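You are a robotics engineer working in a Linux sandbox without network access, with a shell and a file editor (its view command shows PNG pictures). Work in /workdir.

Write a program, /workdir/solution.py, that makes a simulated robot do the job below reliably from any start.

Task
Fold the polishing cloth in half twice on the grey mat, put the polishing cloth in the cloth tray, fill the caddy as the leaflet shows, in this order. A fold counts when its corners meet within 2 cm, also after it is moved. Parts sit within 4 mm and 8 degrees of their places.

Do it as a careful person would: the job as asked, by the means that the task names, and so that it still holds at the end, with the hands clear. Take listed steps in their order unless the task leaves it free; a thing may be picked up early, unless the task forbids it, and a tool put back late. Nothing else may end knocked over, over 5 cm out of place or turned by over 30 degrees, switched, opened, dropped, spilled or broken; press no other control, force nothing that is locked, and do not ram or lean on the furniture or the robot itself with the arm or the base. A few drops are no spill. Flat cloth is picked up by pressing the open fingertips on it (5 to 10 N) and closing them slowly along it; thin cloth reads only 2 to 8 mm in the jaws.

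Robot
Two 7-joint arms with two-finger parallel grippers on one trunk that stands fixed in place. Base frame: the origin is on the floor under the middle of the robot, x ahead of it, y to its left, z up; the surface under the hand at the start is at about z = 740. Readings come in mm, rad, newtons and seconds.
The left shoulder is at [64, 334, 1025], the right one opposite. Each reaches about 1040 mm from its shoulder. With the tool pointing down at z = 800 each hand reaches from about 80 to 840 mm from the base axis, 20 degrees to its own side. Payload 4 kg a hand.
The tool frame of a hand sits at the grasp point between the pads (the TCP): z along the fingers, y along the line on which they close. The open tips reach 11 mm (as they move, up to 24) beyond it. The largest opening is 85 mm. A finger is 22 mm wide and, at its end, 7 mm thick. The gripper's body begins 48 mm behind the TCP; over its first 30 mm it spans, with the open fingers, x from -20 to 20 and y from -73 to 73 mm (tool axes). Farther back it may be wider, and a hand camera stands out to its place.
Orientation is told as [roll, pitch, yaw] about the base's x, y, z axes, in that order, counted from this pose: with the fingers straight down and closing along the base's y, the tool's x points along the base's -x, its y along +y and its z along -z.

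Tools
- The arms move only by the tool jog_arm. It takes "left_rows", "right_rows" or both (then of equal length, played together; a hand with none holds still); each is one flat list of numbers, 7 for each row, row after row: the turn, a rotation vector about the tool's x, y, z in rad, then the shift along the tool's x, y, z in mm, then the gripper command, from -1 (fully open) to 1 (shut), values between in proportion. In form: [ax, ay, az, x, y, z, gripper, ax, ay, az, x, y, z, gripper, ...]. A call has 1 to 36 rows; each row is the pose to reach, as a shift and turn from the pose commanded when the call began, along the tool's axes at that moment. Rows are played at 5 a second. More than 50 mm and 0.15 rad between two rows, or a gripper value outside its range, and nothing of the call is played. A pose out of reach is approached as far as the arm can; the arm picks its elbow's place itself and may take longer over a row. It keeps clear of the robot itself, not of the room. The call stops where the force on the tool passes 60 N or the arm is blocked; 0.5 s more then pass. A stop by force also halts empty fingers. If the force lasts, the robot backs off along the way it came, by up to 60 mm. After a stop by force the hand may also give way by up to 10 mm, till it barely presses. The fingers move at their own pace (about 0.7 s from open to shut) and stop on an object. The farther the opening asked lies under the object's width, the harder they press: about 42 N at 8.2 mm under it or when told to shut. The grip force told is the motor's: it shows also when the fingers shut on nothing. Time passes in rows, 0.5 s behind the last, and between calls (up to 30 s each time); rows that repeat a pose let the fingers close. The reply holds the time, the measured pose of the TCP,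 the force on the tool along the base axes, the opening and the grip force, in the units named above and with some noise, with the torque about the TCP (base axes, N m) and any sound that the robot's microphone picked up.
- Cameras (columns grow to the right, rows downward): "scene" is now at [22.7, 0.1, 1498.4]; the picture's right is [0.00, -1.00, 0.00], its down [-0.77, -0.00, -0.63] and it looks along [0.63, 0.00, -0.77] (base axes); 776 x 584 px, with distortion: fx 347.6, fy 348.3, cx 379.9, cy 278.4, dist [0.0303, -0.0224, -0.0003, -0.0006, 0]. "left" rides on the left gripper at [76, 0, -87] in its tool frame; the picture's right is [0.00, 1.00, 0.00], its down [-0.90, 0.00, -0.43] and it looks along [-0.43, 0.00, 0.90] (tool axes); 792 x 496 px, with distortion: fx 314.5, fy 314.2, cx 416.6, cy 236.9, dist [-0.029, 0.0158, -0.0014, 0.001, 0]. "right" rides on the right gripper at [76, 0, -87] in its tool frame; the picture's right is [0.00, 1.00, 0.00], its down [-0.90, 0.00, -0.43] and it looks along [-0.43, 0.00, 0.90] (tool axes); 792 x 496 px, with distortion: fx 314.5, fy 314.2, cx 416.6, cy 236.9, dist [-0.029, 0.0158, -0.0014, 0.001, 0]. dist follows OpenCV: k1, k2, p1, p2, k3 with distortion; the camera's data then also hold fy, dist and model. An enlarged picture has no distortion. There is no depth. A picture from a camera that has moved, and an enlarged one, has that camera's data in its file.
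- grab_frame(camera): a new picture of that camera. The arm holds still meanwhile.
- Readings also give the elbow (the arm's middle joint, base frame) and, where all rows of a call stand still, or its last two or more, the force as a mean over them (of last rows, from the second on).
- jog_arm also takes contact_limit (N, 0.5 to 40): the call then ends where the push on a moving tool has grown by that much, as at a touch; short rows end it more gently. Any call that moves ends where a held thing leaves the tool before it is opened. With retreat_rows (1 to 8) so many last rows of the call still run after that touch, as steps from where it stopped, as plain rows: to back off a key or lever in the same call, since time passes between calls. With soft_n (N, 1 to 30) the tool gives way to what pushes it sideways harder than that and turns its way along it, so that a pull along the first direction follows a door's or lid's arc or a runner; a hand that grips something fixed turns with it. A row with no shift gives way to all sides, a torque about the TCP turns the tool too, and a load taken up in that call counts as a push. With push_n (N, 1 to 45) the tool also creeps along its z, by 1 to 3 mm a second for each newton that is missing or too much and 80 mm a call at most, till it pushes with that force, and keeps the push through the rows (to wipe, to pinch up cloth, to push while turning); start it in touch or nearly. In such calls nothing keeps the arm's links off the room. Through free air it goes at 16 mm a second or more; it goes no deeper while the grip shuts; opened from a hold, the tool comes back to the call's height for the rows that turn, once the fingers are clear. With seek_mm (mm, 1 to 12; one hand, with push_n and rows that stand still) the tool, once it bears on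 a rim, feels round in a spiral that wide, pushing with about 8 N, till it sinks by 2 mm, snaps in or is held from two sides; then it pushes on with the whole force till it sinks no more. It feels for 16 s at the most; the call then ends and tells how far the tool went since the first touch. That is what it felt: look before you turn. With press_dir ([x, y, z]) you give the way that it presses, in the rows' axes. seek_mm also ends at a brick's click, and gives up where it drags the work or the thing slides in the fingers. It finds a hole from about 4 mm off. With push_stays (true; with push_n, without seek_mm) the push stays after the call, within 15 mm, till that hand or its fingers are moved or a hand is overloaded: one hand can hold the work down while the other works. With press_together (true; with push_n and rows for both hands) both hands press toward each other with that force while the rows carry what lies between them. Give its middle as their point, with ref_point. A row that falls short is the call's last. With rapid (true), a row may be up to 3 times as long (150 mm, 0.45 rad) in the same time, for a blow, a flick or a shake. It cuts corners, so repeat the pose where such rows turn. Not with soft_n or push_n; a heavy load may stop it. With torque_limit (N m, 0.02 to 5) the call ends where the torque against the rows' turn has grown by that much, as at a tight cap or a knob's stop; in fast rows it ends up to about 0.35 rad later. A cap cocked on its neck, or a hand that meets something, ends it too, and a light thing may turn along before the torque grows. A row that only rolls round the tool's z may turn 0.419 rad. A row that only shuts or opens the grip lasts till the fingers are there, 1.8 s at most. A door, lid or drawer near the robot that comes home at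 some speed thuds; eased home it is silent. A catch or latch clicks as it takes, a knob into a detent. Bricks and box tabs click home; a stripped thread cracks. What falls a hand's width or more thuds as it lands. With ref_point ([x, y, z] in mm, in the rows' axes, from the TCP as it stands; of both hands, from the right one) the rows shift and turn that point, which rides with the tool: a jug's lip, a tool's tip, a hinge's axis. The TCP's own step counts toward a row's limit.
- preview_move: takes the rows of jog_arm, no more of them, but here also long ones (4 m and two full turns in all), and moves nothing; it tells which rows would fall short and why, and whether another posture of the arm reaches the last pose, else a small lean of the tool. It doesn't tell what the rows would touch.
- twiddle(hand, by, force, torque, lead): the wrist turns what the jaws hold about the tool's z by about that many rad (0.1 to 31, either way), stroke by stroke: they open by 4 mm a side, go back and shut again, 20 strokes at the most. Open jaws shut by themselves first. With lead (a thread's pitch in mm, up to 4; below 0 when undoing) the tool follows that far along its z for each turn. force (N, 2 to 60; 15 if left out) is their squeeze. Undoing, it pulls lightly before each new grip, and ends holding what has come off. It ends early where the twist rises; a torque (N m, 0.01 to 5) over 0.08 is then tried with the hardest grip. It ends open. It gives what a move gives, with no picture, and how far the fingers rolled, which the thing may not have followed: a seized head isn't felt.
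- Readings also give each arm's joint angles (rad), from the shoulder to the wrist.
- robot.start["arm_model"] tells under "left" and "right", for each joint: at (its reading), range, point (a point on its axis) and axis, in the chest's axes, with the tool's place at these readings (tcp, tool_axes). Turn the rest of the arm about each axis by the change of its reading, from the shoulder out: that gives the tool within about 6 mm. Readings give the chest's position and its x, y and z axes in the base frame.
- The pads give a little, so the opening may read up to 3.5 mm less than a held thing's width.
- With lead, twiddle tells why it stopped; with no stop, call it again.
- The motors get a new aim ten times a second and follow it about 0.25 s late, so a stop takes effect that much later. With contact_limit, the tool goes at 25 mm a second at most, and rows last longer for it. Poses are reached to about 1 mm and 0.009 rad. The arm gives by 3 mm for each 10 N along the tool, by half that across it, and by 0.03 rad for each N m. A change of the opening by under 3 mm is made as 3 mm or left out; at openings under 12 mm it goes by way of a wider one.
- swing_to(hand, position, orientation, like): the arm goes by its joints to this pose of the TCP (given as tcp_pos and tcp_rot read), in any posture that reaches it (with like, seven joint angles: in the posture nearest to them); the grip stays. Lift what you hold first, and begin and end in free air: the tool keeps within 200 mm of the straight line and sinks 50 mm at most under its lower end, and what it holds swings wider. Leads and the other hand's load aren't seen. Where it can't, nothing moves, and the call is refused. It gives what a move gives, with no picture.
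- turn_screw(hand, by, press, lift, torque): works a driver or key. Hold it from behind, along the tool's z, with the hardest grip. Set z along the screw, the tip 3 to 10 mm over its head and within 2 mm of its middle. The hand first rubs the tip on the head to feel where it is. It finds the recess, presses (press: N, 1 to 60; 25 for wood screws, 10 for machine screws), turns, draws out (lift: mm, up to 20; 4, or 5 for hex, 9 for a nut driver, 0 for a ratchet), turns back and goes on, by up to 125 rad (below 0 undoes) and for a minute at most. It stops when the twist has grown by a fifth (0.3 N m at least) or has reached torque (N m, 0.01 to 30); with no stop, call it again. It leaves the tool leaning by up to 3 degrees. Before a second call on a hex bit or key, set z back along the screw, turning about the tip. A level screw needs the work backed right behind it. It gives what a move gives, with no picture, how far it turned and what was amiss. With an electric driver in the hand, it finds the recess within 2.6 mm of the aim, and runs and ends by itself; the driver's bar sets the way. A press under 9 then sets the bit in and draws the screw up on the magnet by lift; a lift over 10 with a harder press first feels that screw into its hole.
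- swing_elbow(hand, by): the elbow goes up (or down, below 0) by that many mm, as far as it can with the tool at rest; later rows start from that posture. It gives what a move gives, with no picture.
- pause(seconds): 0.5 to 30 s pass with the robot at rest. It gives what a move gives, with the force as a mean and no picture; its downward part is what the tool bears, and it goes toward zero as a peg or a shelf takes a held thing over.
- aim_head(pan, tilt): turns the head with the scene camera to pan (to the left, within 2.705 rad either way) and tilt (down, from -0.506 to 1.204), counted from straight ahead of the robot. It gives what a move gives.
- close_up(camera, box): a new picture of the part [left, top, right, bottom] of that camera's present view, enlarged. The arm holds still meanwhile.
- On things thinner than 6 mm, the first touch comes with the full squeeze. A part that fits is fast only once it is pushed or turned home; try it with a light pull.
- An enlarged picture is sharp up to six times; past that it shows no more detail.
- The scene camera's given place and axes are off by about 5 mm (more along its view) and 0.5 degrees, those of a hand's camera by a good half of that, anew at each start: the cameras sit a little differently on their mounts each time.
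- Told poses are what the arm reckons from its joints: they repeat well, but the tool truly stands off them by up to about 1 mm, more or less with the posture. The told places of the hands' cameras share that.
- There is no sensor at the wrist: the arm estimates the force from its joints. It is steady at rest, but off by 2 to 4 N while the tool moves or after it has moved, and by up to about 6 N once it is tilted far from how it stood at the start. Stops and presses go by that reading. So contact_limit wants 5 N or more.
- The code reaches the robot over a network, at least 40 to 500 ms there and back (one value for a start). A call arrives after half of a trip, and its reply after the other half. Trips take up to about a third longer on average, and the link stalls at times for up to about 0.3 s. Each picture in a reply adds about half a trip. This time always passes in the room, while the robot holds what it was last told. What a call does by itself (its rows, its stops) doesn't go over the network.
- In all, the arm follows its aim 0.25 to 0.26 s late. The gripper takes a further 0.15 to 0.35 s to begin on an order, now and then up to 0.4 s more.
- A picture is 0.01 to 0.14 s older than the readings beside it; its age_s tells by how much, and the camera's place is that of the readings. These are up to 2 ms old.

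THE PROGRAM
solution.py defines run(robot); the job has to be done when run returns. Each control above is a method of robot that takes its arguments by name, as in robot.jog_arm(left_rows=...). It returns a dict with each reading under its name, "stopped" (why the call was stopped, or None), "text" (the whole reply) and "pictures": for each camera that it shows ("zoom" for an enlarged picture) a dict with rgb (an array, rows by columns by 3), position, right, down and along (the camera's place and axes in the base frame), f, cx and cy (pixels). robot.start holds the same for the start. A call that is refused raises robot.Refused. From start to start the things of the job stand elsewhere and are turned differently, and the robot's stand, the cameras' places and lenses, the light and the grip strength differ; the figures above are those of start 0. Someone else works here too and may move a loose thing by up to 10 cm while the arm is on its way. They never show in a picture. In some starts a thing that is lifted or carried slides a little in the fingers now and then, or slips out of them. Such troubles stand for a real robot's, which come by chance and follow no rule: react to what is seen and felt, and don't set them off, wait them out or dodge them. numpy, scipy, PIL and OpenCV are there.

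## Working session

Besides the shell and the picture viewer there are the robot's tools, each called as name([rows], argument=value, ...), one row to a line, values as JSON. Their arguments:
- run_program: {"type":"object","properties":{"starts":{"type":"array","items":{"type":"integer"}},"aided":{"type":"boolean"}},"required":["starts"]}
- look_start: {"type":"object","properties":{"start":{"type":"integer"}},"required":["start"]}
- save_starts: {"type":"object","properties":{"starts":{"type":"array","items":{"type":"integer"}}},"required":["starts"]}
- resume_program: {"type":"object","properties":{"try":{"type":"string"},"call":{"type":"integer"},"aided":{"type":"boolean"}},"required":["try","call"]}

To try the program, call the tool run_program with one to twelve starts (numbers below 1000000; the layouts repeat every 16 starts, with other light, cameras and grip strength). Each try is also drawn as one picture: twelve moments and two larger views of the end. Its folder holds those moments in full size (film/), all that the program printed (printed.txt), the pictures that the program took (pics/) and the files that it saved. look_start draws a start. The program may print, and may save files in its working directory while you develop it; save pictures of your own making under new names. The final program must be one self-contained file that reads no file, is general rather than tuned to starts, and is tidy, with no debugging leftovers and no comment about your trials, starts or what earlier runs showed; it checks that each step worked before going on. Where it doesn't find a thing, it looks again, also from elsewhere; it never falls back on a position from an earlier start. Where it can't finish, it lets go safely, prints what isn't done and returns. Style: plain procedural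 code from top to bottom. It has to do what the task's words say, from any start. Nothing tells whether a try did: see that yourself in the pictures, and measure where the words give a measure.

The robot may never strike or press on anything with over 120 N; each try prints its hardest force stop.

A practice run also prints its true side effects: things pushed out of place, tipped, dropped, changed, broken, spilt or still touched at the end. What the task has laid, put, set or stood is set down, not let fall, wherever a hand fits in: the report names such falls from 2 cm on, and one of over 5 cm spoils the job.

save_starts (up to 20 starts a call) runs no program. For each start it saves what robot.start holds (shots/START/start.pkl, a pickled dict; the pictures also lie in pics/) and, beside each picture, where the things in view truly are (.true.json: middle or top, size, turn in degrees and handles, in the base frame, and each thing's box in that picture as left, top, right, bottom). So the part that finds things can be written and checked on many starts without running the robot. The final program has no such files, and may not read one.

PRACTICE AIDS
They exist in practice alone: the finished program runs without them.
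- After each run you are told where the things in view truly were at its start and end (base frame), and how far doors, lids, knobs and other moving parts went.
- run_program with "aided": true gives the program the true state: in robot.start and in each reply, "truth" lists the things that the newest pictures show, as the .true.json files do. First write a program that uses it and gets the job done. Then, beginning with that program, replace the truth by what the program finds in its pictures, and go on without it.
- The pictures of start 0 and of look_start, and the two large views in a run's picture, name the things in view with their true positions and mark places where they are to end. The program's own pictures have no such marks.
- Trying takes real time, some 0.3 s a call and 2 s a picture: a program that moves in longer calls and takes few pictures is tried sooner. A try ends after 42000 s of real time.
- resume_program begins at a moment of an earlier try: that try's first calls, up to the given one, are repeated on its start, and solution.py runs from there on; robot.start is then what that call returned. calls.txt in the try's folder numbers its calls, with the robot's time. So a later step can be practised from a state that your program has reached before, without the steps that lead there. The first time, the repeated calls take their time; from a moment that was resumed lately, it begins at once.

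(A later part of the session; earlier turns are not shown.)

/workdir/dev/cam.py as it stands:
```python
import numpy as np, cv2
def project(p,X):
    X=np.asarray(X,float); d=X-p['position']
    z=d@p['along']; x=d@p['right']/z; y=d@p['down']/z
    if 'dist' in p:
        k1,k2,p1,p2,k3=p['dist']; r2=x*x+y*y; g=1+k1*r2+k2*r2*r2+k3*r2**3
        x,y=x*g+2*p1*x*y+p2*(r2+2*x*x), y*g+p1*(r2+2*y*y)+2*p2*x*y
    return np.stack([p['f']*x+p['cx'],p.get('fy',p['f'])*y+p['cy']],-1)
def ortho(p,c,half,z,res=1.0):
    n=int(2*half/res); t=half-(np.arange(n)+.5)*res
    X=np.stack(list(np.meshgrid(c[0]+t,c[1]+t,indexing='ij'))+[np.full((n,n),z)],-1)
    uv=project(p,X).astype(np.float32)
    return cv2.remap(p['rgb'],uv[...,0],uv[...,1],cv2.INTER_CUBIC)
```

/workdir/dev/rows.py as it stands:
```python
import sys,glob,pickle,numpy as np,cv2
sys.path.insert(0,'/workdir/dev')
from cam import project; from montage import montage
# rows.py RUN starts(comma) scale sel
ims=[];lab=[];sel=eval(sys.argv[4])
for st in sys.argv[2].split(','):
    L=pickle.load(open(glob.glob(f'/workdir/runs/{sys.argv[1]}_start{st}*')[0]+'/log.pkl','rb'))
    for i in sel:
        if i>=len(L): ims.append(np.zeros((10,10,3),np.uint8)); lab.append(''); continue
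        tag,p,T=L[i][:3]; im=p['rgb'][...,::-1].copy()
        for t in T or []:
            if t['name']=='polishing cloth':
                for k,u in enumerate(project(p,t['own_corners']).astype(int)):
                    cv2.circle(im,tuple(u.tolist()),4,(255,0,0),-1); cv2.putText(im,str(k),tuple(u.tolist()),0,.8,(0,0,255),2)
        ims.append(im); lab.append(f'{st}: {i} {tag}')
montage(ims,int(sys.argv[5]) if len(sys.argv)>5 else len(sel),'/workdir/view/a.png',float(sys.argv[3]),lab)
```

run_program(starts=[5,21,37,53,69,85,101,117,133,149,165,181], aided=true)

```text
start 5: the program ran to its end; ended at 56 s after 28 calls; force stops 0; side effects: none; picture: runs/006_start5/film.png
truly, at the start (base frame, mm): polishing cloth middle [625.0, -4.0, 758.0], its own corners [[704.0, 17.0, 750.0], [672.0, -60.0, 741.0], [512.0, -16.0, 741.0], [623.0, 120.0, 741.0]], 24% lying open; grey mat top [748.0, -35.0, 740.0], turned -90.0 degrees; tray top [618.0, 300.0, 744.0], turned -90.0 degrees; four-hole caddy middle [684.0, -239.0, 754.0], turned -132.0 degrees; cleaner bottle middle [594.0, -427.0, 796.0], turned -114.0 degrees; dust blower middle [781.0, -407.0, 804.0], turned -48.0 degrees; swab tube middle [467.0, -383.0, 782.0], turned 51.0 degrees; lens brush middle [528.0, -268.0, 748.0], turned 121.0 degrees; cloth tray middle [618.0, 300.0, 751.0], turned -90.0 degrees
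truly, at the end (base frame, mm): polishing cloth middle [545.0, -5.0, 747.0], its own corners [[494.0, 151.0, 741.0], [498.0, -160.0, 744.0], [483.0, -157.0, 747.0], [481.0, 149.0, 741.0]], 42% lying open; grey mat top [748.0, -35.0, 740.0], turned -90.0 degrees; tray top [618.0, 300.0, 744.0], turned -90.0 degrees; four-hole caddy middle [684.0, -239.0, 754.0], turned -132.0 degrees; cleaner bottle middle [594.0, -427.0, 796.0], turned -114.0 degrees; dust blower middle [781.0, -407.0, 804.0], turned -48.0 degrees; swab tube middle [467.0, -383.0, 782.0], turned 51.0 degrees; lens brush middle [528.0, -268.0, 748.0], turned 121.0 degrees; cloth tray middle [618.0, 300.0, 751.0], turned -90.0 degrees; scrap tray middle [688.0, 530.0, 754.0], turned -90.0 degrees

start 21: the program ran to its end; ended at 56 s after 28 calls; force stops 0; side effects: none; picture: runs/006_start21/film.png
truly, at the start (base frame, mm): polishing cloth middle [625.0, -4.0, 758.0], its own corners [[704.0, 17.0, 750.0], [672.0, -60.0, 741.0], [512.0, -16.0, 741.0], [623.0, 120.0, 741.0]], 24% lying open; grey mat top [748.0, -35.0, 740.0], turned -90.0 degrees; tray top [618.0, 300.0, 744.0], turned -90.0 degrees; four-hole caddy middle [684.0, -239.0, 754.0], turned -132.0 degrees; cleaner bottle middle [594.0, -427.0, 796.0], turned -114.0 degrees; dust blower middle [781.0, -407.0, 804.0], turned -48.0 degrees; swab tube middle [467.0, -383.0, 782.0], turned 51.0 degrees; lens brush middle [528.0, -268.0, 748.0], turned 121.0 degrees; cloth tray middle [618.0, 300.0, 751.0], turned -90.0 degrees
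truly, at the end (base frame, mm): polishing cloth middle [554.0, 1.0, 753.0], its own corners [[557.0, 115.0, 747.0], [514.0, -132.0, 741.0], [483.0, -137.0, 747.0], [510.0, 140.0, 764.0]], 31% lying open; grey mat top [748.0, -35.0, 740.0], turned -90.0 degrees; tray top [618.0, 300.0, 744.0], turned -90.0 degrees; four-hole caddy middle [684.0, -239.0, 754.0], turned -132.0 degrees; cleaner bottle middle [594.0, -427.0, 796.0], turned -114.0 degrees; dust blower middle [781.0, -407.0, 804.0], turned -48.0 degrees; swab tube middle [467.0, -383.0, 782.0], turned 51.0 degrees; lens brush middle [528.0, -268.0, 748.0], turned 121.0 degrees; cloth tray middle [618.0, 300.0, 751.0], turned -90.0 degrees; scrap tray middle [688.0, 530.0, 754.0], turned -90.0 degrees

start 37: the program ran to its end; ended at 56 s after 28 calls; force stops 0; side effects: none; picture: runs/006_start37/film.png
truly, at the start (base frame, mm): polishing cloth middle [625.0, -4.0, 758.0], its own corners [[704.0, 17.0, 750.0], [672.0, -60.0, 741.0], [512.0, -16.0, 741.0], [623.0, 120.0, 741.0]], 24% lying open; grey mat top [748.0, -35.0, 740.0], turned -90.0 degrees; tray top [618.0, 300.0, 744.0], turned -90.0 degrees; four-hole caddy middle [684.0, -239.0, 754.0], turned -132.0 degrees; cleaner bottle middle [594.0, -427.0, 796.0], turned -114.0 degrees; dust blower middle [781.0, -407.0, 804.0], turned -48.0 degrees; swab tube middle [467.0, -383.0, 782.0], turned 51.0 degrees; lens brush middle [528.0, -268.0, 748.0], turned 121.0 degrees; cloth tray middle [618.0, 300.0, 751.0], turned -90.0 degrees
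truly, at the end (base frame, mm): polishing cloth middle [548.0, -9.0, 749.0], its own corners [[463.0, 130.0, 741.0], [513.0, -157.0, 741.0], [489.0, -143.0, 763.0], [487.0, 129.0, 745.0]], 40% lying open; grey mat top [748.0, -35.0, 740.0], turned -90.0 degrees; tray top [618.0, 300.0, 744.0], turned -90.0 degrees; four-hole caddy middle [684.0, -239.0, 754.0], turned -132.0 degrees; cleaner bottle middle [594.0, -427.0, 796.0], turned -114.0 degrees; dust blower middle [781.0, -407.0, 804.0], turned -48.0 degrees; swab tube middle [467.0, -383.0, 782.0], turned 51.0 degrees; lens brush middle [528.0, -268.0, 748.0], turned 121.0 degrees; cloth tray middle [618.0, 300.0, 751.0], turned -90.0 degrees; scrap tray middle [688.0, 530.0, 754.0], turned -90.0 degrees

start 53: the program ran to its end; ended at 53 s after 28 calls; force stops 0; side effects: none; picture: runs/006_start53/film.png
truly, at the start (base frame, mm): polishing cloth middle [625.0, -4.0, 758.0], its own corners [[704.0, 17.0, 750.0], [672.0, -60.0, 741.0], [512.0, -16.0, 741.0], [623.0, 120.0, 741.0]], 24% lying open; grey mat top [748.0, -35.0, 740.0], turned -90.0 degrees; tray top [618.0, 300.0, 744.0], turned -90.0 degrees; four-hole caddy middle [684.0, -239.0, 754.0], turned -132.0 degrees; cleaner bottle middle [594.0, -427.0, 796.0], turned -114.0 degrees; dust blower middle [781.0, -407.0, 804.0], turned -48.0 degrees; swab tube middle [467.0, -383.0, 782.0], turned 51.0 degrees; lens brush middle [528.0, -268.0, 748.0], turned 121.0 degrees; cloth tray middle [618.0, 300.0, 751.0], turned -90.0 degrees
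truly, at the end (base frame, mm): polishing cloth middle [549.0, -3.0, 746.0], its own corners [[489.0, 150.0, 741.0], [503.0, -157.0, 744.0], [481.0, -123.0, 744.0], [520.0, 141.0, 753.0]], 41% lying open; grey mat top [748.0, -35.0, 740.0], turned -90.0 degrees; tray top [618.0, 300.0, 744.0], turned -90.0 degrees; four-hole caddy middle [684.0, -239.0, 754.0], turned -132.0 degrees; cleaner bottle middle [594.0, -427.0, 796.0], turned -114.0 degrees; dust blower middle [781.0, -407.0, 804.0], turned -48.0 degrees; swab tube middle [467.0, -383.0, 782.0], turned 51.0 degrees; lens brush middle [528.0, -268.0, 748.0], turned 121.0 degrees; cloth tray middle [618.0, 300.0, 751.0], turned -90.0 degrees; scrap tray middle [688.0, 530.0, 754.0], turned -90.0 degrees

start 69: the program ran to its end; ended at 53 s after 28 calls; force stops 0; side effects: none; picture: runs/006_start69/film.png
truly, at the start (base frame, mm): polishing cloth middle [625.0, -4.0, 758.0], its own corners [[704.0, 17.0, 750.0], [672.0, -60.0, 741.0], [512.0, -16.0, 741.0], [623.0, 120.0, 741.0]], 24% lying open; grey mat top [748.0, -35.0, 740.0], turned -90.0 degrees; tray top [618.0, 300.0, 744.0], turned -90.0 degrees; four-hole caddy middle [684.0, -239.0, 754.0], turned -132.0 degrees; cleaner bottle middle [594.0, -427.0, 796.0], turned -114.0 degrees; dust blower middle [781.0, -407.0, 804.0], turned -48.0 degrees; swab tube middle [467.0, -383.0, 782.0], turned 51.0 degrees; lens brush middle [528.0, -268.0, 748.0], turned 121.0 degrees
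truly, at the end (base frame, mm): polishing cloth middle [540.0, -5.0, 745.0], its own corners [[495.0, 145.0, 747.0], [497.0, -147.0, 750.0], [504.0, -148.0, 753.0], [492.0, 136.0, 754.0]], 43% lying open; grey mat top [748.0, -35.0, 740.0], turned -90.0 degrees; tray top [618.0, 300.0, 744.0], turned -90.0 degrees; four-hole caddy middle [684.0, -239.0, 754.0], turned -132.0 degrees; cleaner bottle middle [594.0, -427.0, 796.0], turned -114.0 degrees; dust blower middle [781.0, -407.0, 804.0], turned -48.0 degrees; swab tube middle [467.0, -383.0, 782.0], turned 51.0 degrees; lens brush middle [528.0, -268.0, 748.0], turned 121.0 degrees; cloth tray middle [618.0, 300.0, 751.0], turned -90.0 degrees; scrap tray middle [688.0, 530.0, 754.0], turned -90.0 degrees

start 85: the program ran to its end; ended at 50 s after 28 calls; force stops 0; side effects: none; picture: runs/006_start85/film.png
truly, at the start (base frame, mm): polishing cloth middle [625.0, -4.0, 758.0], its own corners [[704.0, 17.0, 750.0], [672.0, -60.0, 741.0], [512.0, -16.0, 741.0], [623.0, 120.0, 741.0]], 24% lying open; grey mat top [748.0, -35.0, 740.0], turned -90.0 degrees; tray top [618.0, 300.0, 744.0], turned -90.0 degrees; four-hole caddy middle [684.0, -239.0, 754.0], turned -132.0 degrees; cleaner bottle middle [594.0, -427.0, 796.0], turned -114.0 degrees; dust blower middle [781.0, -407.0, 804.0], turned -48.0 degrees; swab tube middle [467.0, -383.0, 782.0], turned 51.0 degrees; lens brush middle [528.0, -268.0, 748.0], turned 121.0 degrees; cloth tray middle [618.0, 300.0, 751.0], turned -90.0 degrees
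truly, at the end (base frame, mm): polishing cloth middle [551.0, 3.0, 747.0], its own corners [[494.0, 148.0, 755.0], [506.0, -141.0, 747.0], [503.0, -124.0, 743.0], [501.0, 139.0, 745.0]], 43% lying open; grey mat top [748.0, -35.0, 740.0], turned -90.0 degrees; tray top [618.0, 300.0, 744.0], turned -90.0 degrees; four-hole caddy middle [684.0, -239.0, 754.0], turned -132.0 degrees; cleaner bottle middle [594.0, -427.0, 796.0], turned -114.0 degrees; dust blower middle [781.0, -407.0, 804.0], turned -48.0 degrees; swab tube middle [467.0, -383.0, 782.0], turned 51.0 degrees; lens brush middle [528.0, -268.0, 748.0], turned 121.0 degrees; cloth tray middle [618.0, 300.0, 751.0], turned -90.0 degrees; scrap tray middle [688.0, 530.0, 754.0], turned -90.0 degrees

start 101: the program ran to its end; ended at 46 s after 28 calls; force stops 0; side effects: none; picture: runs/006_start101/film.png
truly, at the start (base frame, mm): polishing cloth middle [625.0, -4.0, 758.0], its own corners [[704.0, 17.0, 750.0], [672.0, -60.0, 741.0], [512.0, -16.0, 741.0], [623.0, 120.0, 741.0]], 24% lying open; grey mat top [748.0, -35.0, 740.0], turned -90.0 degrees; tray top [618.0, 300.0, 744.0], turned -90.0 degrees; four-hole caddy middle [684.0, -239.0, 754.0], turned -132.0 degrees; cleaner bottle middle [594.0, -427.0, 796.0], turned -114.0 degrees; dust blower middle [781.0, -407.0, 804.0], turned -48.0 degrees; swab tube middle [467.0, -383.0, 782.0], turned 51.0 degrees; lens brush middle [528.0, -268.0, 748.0], turned 121.0 degrees; cloth tray middle [618.0, 300.0, 751.0], turned -90.0 degrees
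truly, at the end (base frame, mm): polishing cloth middle [560.0, -16.0, 747.0], its own corners [[534.0, 120.0, 741.0], [526.0, -150.0, 741.0], [517.0, -167.0, 759.0], [525.0, 112.0, 742.0]], 41% lying open; grey mat top [748.0, -35.0, 740.0], turned -90.0 degrees; tray top [618.0, 300.0, 744.0], turned -90.0 degrees; four-hole caddy middle [684.0, -239.0, 754.0], turned -132.0 degrees; cleaner bottle middle [594.0, -427.0, 796.0], turned -114.0 degrees; dust blower middle [781.0, -407.0, 804.0], turned -48.0 degrees; swab tube middle [467.0, -383.0, 782.0], turned 51.0 degrees; lens brush middle [528.0, -268.0, 748.0], turned 121.0 degrees; cloth tray middle [618.0, 300.0, 751.0], turned -90.0 degrees; scrap tray middle [688.0, 530.0, 754.0], turned -90.0 degrees

start 117: the program ran to its end; ended at 54 s after 28 calls; force stops 0; side effects: none; picture: runs/006_start117/film.png
truly, at the start (base frame, mm): polishing cloth middle [625.0, -4.0, 758.0], its own corners [[704.0, 17.0, 750.0], [672.0, -60.0, 741.0], [512.0, -16.0, 741.0], [623.0, 120.0, 741.0]], 24% lying open; grey mat top [748.0, -35.0, 740.0], turned -90.0 degrees; tray top [618.0, 300.0, 744.0], turned -90.0 degrees; four-hole caddy middle [684.0, -239.0, 754.0], turned -132.0 degrees; cleaner bottle middle [594.0, -427.0, 796.0], turned -114.0 degrees; dust blower middle [781.0, -407.0, 804.0], turned -48.0 degrees; swab tube middle [467.0, -383.0, 782.0], turned 51.0 degrees; lens brush middle [528.0, -268.0, 748.0], turned 121.0 degrees; cloth tray middle [618.0, 300.0, 751.0], turned -90.0 degrees
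truly, at the end (base frame, mm): polishing cloth middle [542.0, 121.0, 755.0], its own corners [[487.0, 183.0, 741.0], [565.0, 22.0, 741.0], [477.0, 190.0, 754.0], [519.0, 226.0, 745.0]], 26% lying open; grey mat top [748.0, -35.0, 740.0], turned -90.0 degrees; tray top [617.0, 298.0, 744.0], turned -90.0 degrees; four-hole caddy middle [684.0, -239.0, 754.0], turned -132.0 degrees; cleaner bottle middle [594.0, -427.0, 796.0], turned -114.0 degrees; dust blower middle [781.0, -407.0, 804.0], turned -48.0 degrees; swab tube middle [467.0, -383.0, 782.0], turned 51.0 degrees; lens brush middle [528.0, -268.0, 748.0], turned 121.0 degrees; cloth tray middle [617.0, 298.0, 751.0], turned -90.0 degrees; scrap tray middle [688.0, 530.0, 754.0], turned -90.0 degrees

start 133: the program ran to its end; ended at 53 s after 28 calls; force stops 0; side effects: none; picture: runs/006_start133/film.png
truly, at the start (base frame, mm): polishing cloth middle [625.0, -4.0, 758.0], its own corners [[704.0, 17.0, 750.0], [672.0, -60.0, 741.0], [512.0, -16.0, 741.0], [623.0, 120.0, 741.0]], 24% lying open; grey mat top [748.0, -35.0, 740.0], turned -90.0 degrees; tray top [618.0, 300.0, 744.0], turned -90.0 degrees; four-hole caddy middle [684.0, -239.0, 754.0], turned -132.0 degrees; cleaner bottle middle [594.0, -427.0, 796.0], turned -114.0 degrees; dust blower middle [781.0, -407.0, 804.0], turned -48.0 degrees; swab tube middle [467.0, -383.0, 782.0], turned 51.0 degrees; lens brush middle [528.0, -268.0, 748.0], turned 121.0 degrees
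truly, at the end (base frame, mm): polishing cloth middle [507.0, -119.0, 745.0], its own corners [[436.0, 40.0, 741.0], [441.0, -274.0, 748.0], [448.0, -279.0, 745.0], [439.0, 26.0, 758.0]], 50% lying open; grey mat top [748.0, -35.0, 740.0], turned -90.0 degrees; tray top [618.0, 300.0, 744.0], turned -90.0 degrees; four-hole caddy middle [684.0, -239.0, 754.0], turned -132.0 degrees; cleaner bottle middle [594.0, -427.0, 796.0], turned -114.0 degrees; dust blower middle [781.0, -407.0, 804.0], turned -48.0 degrees; swab tube middle [467.0, -383.0, 782.0], turned 51.0 degrees; lens brush middle [528.0, -268.0, 748.0], turned -179.0 degrees; cloth tray middle [618.0, 300.0, 751.0], turned -90.0 degrees; scrap tray middle [688.0, 530.0, 754.0], turned -90.0 degrees

start 149: the program ran to its end; ended at 49 s after 28 calls; force stops 0; side effects: none; picture: runs/006_start149/film.png
truly, at the start (base frame, mm): polishing cloth middle [625.0, -4.0, 758.0], its own corners [[704.0, 17.0, 750.0], [672.0, -60.0, 741.0], [512.0, -16.0, 741.0], [623.0, 120.0, 741.0]], 24% lying open; grey mat top [748.0, -35.0, 740.0], turned -90.0 degrees; tray top [618.0, 300.0, 744.0], turned -90.0 degrees; four-hole caddy middle [684.0, -239.0, 754.0], turned -132.0 degrees; cleaner bottle middle [594.0, -427.0, 796.0], turned -114.0 degrees; dust blower middle [781.0, -407.0, 804.0], turned -48.0 degrees; swab tube middle [467.0, -383.0, 782.0], turned 51.0 degrees; lens brush middle [528.0, -268.0, 748.0], turned 121.0 degrees; cloth tray middle [618.0, 300.0, 751.0], turned -90.0 degrees
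truly, at the end (base frame, mm): polishing cloth middle [530.0, 116.0, 755.0], its own corners [[498.0, 171.0, 741.0], [573.0, 23.0, 741.0], [458.0, 190.0, 741.0], [535.0, 219.0, 754.0]], 26% lying open; grey mat top [748.0, -35.0, 740.0], turned -90.0 degrees; tray top [602.0, 292.0, 744.0], turned -89.0 degrees; four-hole caddy middle [684.0, -239.0, 754.0], turned -132.0 degrees; cleaner bottle middle [594.0, -427.0, 796.0], turned -114.0 degrees; dust blower middle [781.0, -407.0, 804.0], turned -48.0 degrees; swab tube middle [467.0, -383.0, 782.0], turned 51.0 degrees; lens brush middle [528.0, -268.0, 748.0], turned 121.0 degrees; cloth tray middle [602.0, 292.0, 751.0], turned -89.0 degrees; scrap tray middle [688.0, 530.0, 754.0], turned -90.0 degrees

start 165: the program ran to its end; ended at 52 s after 28 calls; force stops 0; side effects: none; picture: runs/006_start165/film.png
truly, at the start (base frame, mm): polishing cloth middle [625.0, -4.0, 758.0], its own corners [[704.0, 17.0, 750.0], [672.0, -60.0, 741.0], [512.0, -16.0, 741.0], [623.0, 120.0, 741.0]], 24% lying open; grey mat top [748.0, -35.0, 740.0], turned -90.0 degrees; tray top [618.0, 300.0, 744.0], turned -90.0 degrees; four-hole caddy middle [684.0, -239.0, 754.0], turned -132.0 degrees; cleaner bottle middle [594.0, -427.0, 796.0], turned -114.0 degrees; dust blower middle [781.0, -407.0, 804.0], turned -48.0 degrees; swab tube middle [467.0, -383.0, 782.0], turned 51.0 degrees; lens brush middle [528.0, -268.0, 748.0], turned 121.0 degrees
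truly, at the end (base frame, mm): polishing cloth middle [510.0, -80.0, 744.0], its own corners [[453.0, 82.0, 741.0], [441.0, -232.0, 750.0], [428.0, -232.0, 747.0], [432.0, 67.0, 741.0]], 47% lying open; grey mat top [748.0, -35.0, 740.0], turned -90.0 degrees; four-hole caddy middle [684.0, -239.0, 754.0], turned -132.0 degrees; cleaner bottle middle [594.0, -427.0, 796.0], turned -114.0 degrees; dust blower middle [781.0, -407.0, 804.0], turned -48.0 degrees; swab tube middle [467.0, -383.0, 782.0], turned 51.0 degrees; lens brush middle [528.0, -268.0, 748.0], turned 48.0 degrees; cloth tray middle [618.0, 300.0, 751.0], turned -90.0 degrees; scrap tray middle [688.0, 530.0, 754.0], turned -90.0 degrees

start 181: the program ran to its end; ended at 56 s after 28 calls; force stops 0; side effects: none; picture: runs/006_start181/film.png
truly, at the start (base frame, mm): polishing cloth middle [625.0, -4.0, 758.0], its own corners [[704.0, 17.0, 750.0], [672.0, -60.0, 741.0], [512.0, -16.0, 741.0], [623.0, 120.0, 741.0]], 24% lying open; grey mat top [748.0, -35.0, 740.0], turned -90.0 degrees; tray top [618.0, 300.0, 744.0], turned -90.0 degrees; four-hole caddy middle [684.0, -239.0, 754.0], turned -132.0 degrees; cleaner bottle middle [594.0, -427.0, 796.0], turned -114.0 degrees; dust blower middle [781.0, -407.0, 804.0], turned -48.0 degrees; swab tube middle [467.0, -383.0, 782.0], turned 51.0 degrees; lens brush middle [528.0, -268.0, 748.0], turned 121.0 degrees; cloth tray middle [618.0, 300.0, 751.0], turned -90.0 degrees
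truly, at the end (base frame, mm): polishing cloth middle [556.0, -1.0, 743.0], its own corners [[506.0, 154.0, 741.0], [486.0, -149.0, 746.0], [495.0, -157.0, 756.0], [478.0, 144.0, 741.0]], 48% lying open; grey mat top [748.0, -35.0, 740.0], turned -90.0 degrees; tray top [618.0, 301.0, 744.0], turned -90.0 degrees; four-hole caddy middle [684.0, -239.0, 754.0], turned -132.0 degrees; cleaner bottle middle [594.0, -427.0, 796.0], turned -114.0 degrees; dust blower middle [781.0, -407.0, 804.0], turned -48.0 degrees; swab tube middle [467.0, -383.0, 782.0], turned 51.0 degrees; lens brush middle [528.0, -268.0, 748.0], turned 121.0 degrees; cloth tray middle [618.0, 301.0, 751.0], turned -90.0 degrees; scrap tray middle [688.0, 530.0, 754.0], turned -90.0 degrees
```

```bash
cd /workdir; for i in 5 21 37 53 69 85 101 117 133 149 165 181; do f=runs/006_start$i/out.txt; echo "== $i $(head -1 $f) short:$(grep -cE 'reach|STOP' $f) $(tail -2 $f | head -1 | cut -c1-11)"; grep -E "fold1 corners|lifted corners" $f | tr -d ' ' | sed 's/corners//' | tr '\n' ' '; echo; done; grep floor runs/006_start{5,21,37}/out.txt | cut -d: -f2-
```

```text
== 5 ('straddle', 16, 64, 0, 0) {'slack': 2, 't': 0.1, 'yaw': 0} short:0 [55.3 668] 
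fold1[[485,151,741],[498,-160,744],[506,-156,743],[484,145,742]]0.46767.0 lifted[[483,108,811],[498,-160,744],[497,-119,830],[483,109,820]]0.35841.0 
== 21 ('straddle', 22, 76, 0, 0) {'slack': 6, 't': 0.1, 'yaw': 0} short:0 [55.8 723] 
fold1[[507,101,741],[494,-144,742],[490,-158,750],[523,140,754]]0.38786.0 lifted[[544,83,806],[510,-94,818],[501,-104,821],[506,91,837]]0.24866.0 
== 37 ('straddle', 28, 85, 0, 0) {'slack': 10, 't': 0.1, 'yaw': 0} short:0 [55.5 656] 
fold1[[473,150,741],[498,-162,744],[492,-152,742],[473,138,743]]0.46769.0 lifted[[464,131,741],[509,-116,806],[505,-108,845],[487,92,831]]0.36856.0 
== 53 ('deep', 35, 50, 0, 0) {'slack': 2, 't': 0.6, 'yaw': 0} short:0 [53.1 627] 
fold1[[488,148,741],[503,-157,742],[518,-156,746],[502,138,752]]0.42768.0 lifted[[489,150,741],[503,-157,744],[504,-141,796],[514,102,819]]0.36835.0 
== 69 ('diag', 25, 48, 5, 1) {'slack': 6, 't': 0.6, 'yaw': 0} short:0 [52.4 614] 
fold1[[478,152,741],[489,-162,743],[509,-158,747],[499,136,750]]0.45767.0 lifted[[503,84,818],[513,-99,825],[510,-96,822],[503,85,832]]0.34836.0 
== 85 ('diag', 35, 58, 5, 1) {'slack': 10, 't': 0.6, 'yaw': 0} short:0 [50.1 558] 
fold1[[490,160,741],[503,-154,744],[497,-135,742],[502,162,751]]0.43785.0 lifted[[497,147,756],[528,-84,826],[516,-72,825],[511,88,825]]0.37833.0 
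== 101 ('diag', 45, 68, 4, 1) {'slack': 2, 't': 0.1, 'yaw': 0.78} short:1 [46.1 549] 
fold1[[508,140,741],[513,-167,744],[508,-162,750],[523,123,742]]0.46773.0 lifted[[547,60,819],[542,-94,825],[542,-95,834],[522,55,823]]0.29851.0 
== 117 ('edge', 15, 38, 7, 1) {'slack': 6, 't': 0.1, 'yaw': 0.78} short:2 [53.9 649] 
fold1[[486,187,741],[564,23,741],[471,191,751],[518,249,745]]0.29797.0 lifted[[493,173,741],[565,22,741],[482,177,741],[523,221,756]]0.24807.0 
== 133 ('edge', 25, 48, 5, 1) {'slack': 10, 't': 0.1, 'yaw': 0.78} short:0 [52.8 614] 
fold1[[485,163,741],[483,-151,744],[485,-145,747],[492,155,747]]0.49759.0 lifted[[485,162,741],[497,-105,812],[490,-84,821],[492,95,835]]0.42835.0 
== 149 ('edge', 35, 58, 5, 1) {'slack': 2, 't': 0.6, 'yaw': 0.78} short:2 [48.4 518] 
fold1[[498,175,741],[573,23,741],[455,190,741],[517,239,745]]0.28796.0 lifted[[499,175,741],[573,23,741],[449,190,741],[532,234,750]]0.27788.0 
== 165 ('edge', 25, 48, 12, 1) {'slack': 6, 't': 0.6, 'yaw': 0.78} short:0 [51.9 601] 
fold1[[492,173,741],[472,-140,744],[465,-132,744],[490,164,746]]0.46769.0 lifted[[491,173,741],[475,-128,751],[456,-74,831],[466,147,741]]0.45831.0 
== 181 ('edge', 30, 60, 4, 0) {'slack': 10, 't': 0.6, 'yaw': 0.78} short:0 [56.1 702] 
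fold1[[510,157,741],[484,-150,743],[489,-146,746],[517,142,742]]0.47774.0 lifted[[507,154,741],[485,-147,747],[512,-103,836],[482,113,824]]0.45836.0 
floor {'left': np.float64(740.2807263343299), 'right': np.float64(739.8807263343299)}
floor {'left': np.float64(740.0807263343298), 'right': np.float64(740.5807263343298)}
floor {'left': np.float64(739.9807263343298), 'right': np.float64(740.2807263343299)}
```

```bash
cd /workdir && python3 dev/rows.py 006 5,69,85,101,133,165 .34 "[2,3,4,5,6,7]"; tail -n 7 runs/006_start133/out.txt | cut -c1-170; grep -E 'reach|STOP' runs/006_start117/out.txt | cut -c1-12,150-400
```

```text
[46.1 516] move | l p[501.9, 95.9, 842.3] F[-2.7, 1.9, -0.4] w2.9 g3.3 e[288, 219, 1360] | r p[498.1, -84.8, 842.5] F[-0.4, 0.1, 2.4] w3.2 g6.0 e[288, -216, 1360] 
    lifted corners [[485, 162, 741], [497, -105, 812], [490, -84, 821], [492, 95, 835]] 0.42 835.0
[48.1 548] move | l p[504.1, 138.9, 771.7] F[-0.5, 1.3, 0.4] w2.9 g2.2 e[330, 232, 1333] | r p[499.2, -127.6, 772.1] F[-0.8, 0.3, 1.5] w3.2 g6.2 e[328, -228, 1333] 
[49.9 575] move | l p[504.2, 138.9, 772.1] F[-1.5, 1.2, 0.2] w29.5 g0.1 e[329, 232, 1333] | r p[499.1, -127.6, 772.1] F[-0.6, 0.4, 1.1] w30.2 g0.0 e[328, -227, 1333] 
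[51.0 592] move | l p[505.2, 143.9, 821.9] F[-1.0, 1.6, 0.5] w29.5 g0.2 e[301, 243, 1358] | r p[499.6, -132.5, 821.6] F[-0.8, 0.0, 0.7] w30.2 g0.1 e[300, -239, 1359] 
[52.8 614] move | l p[470.7, 260.5, 899.9] F[-1.9, 0.6, 0.8] w29.5 g0.0 e[230, 313, 1409] | r p[470.0, -260.2, 899.6] F[0.1, -0.1, 1.1] w30.2 g0.1 e[231, -315, 1409] 
    back corners [[436, 40, 741], [441, -274, 748], [448, -279, 745], [439, 26, 758]] 0.5 765.0
[16.8 104] m[275, -120, 1319] STOP stopped in row 3 (right hand): the held thing left the tool; the comma 
[46.0 537] m305, -82, 1260] STOP stopped in row 4 (left hand): the arm was blocked (hand on the other a ['stops so far: 1']
```

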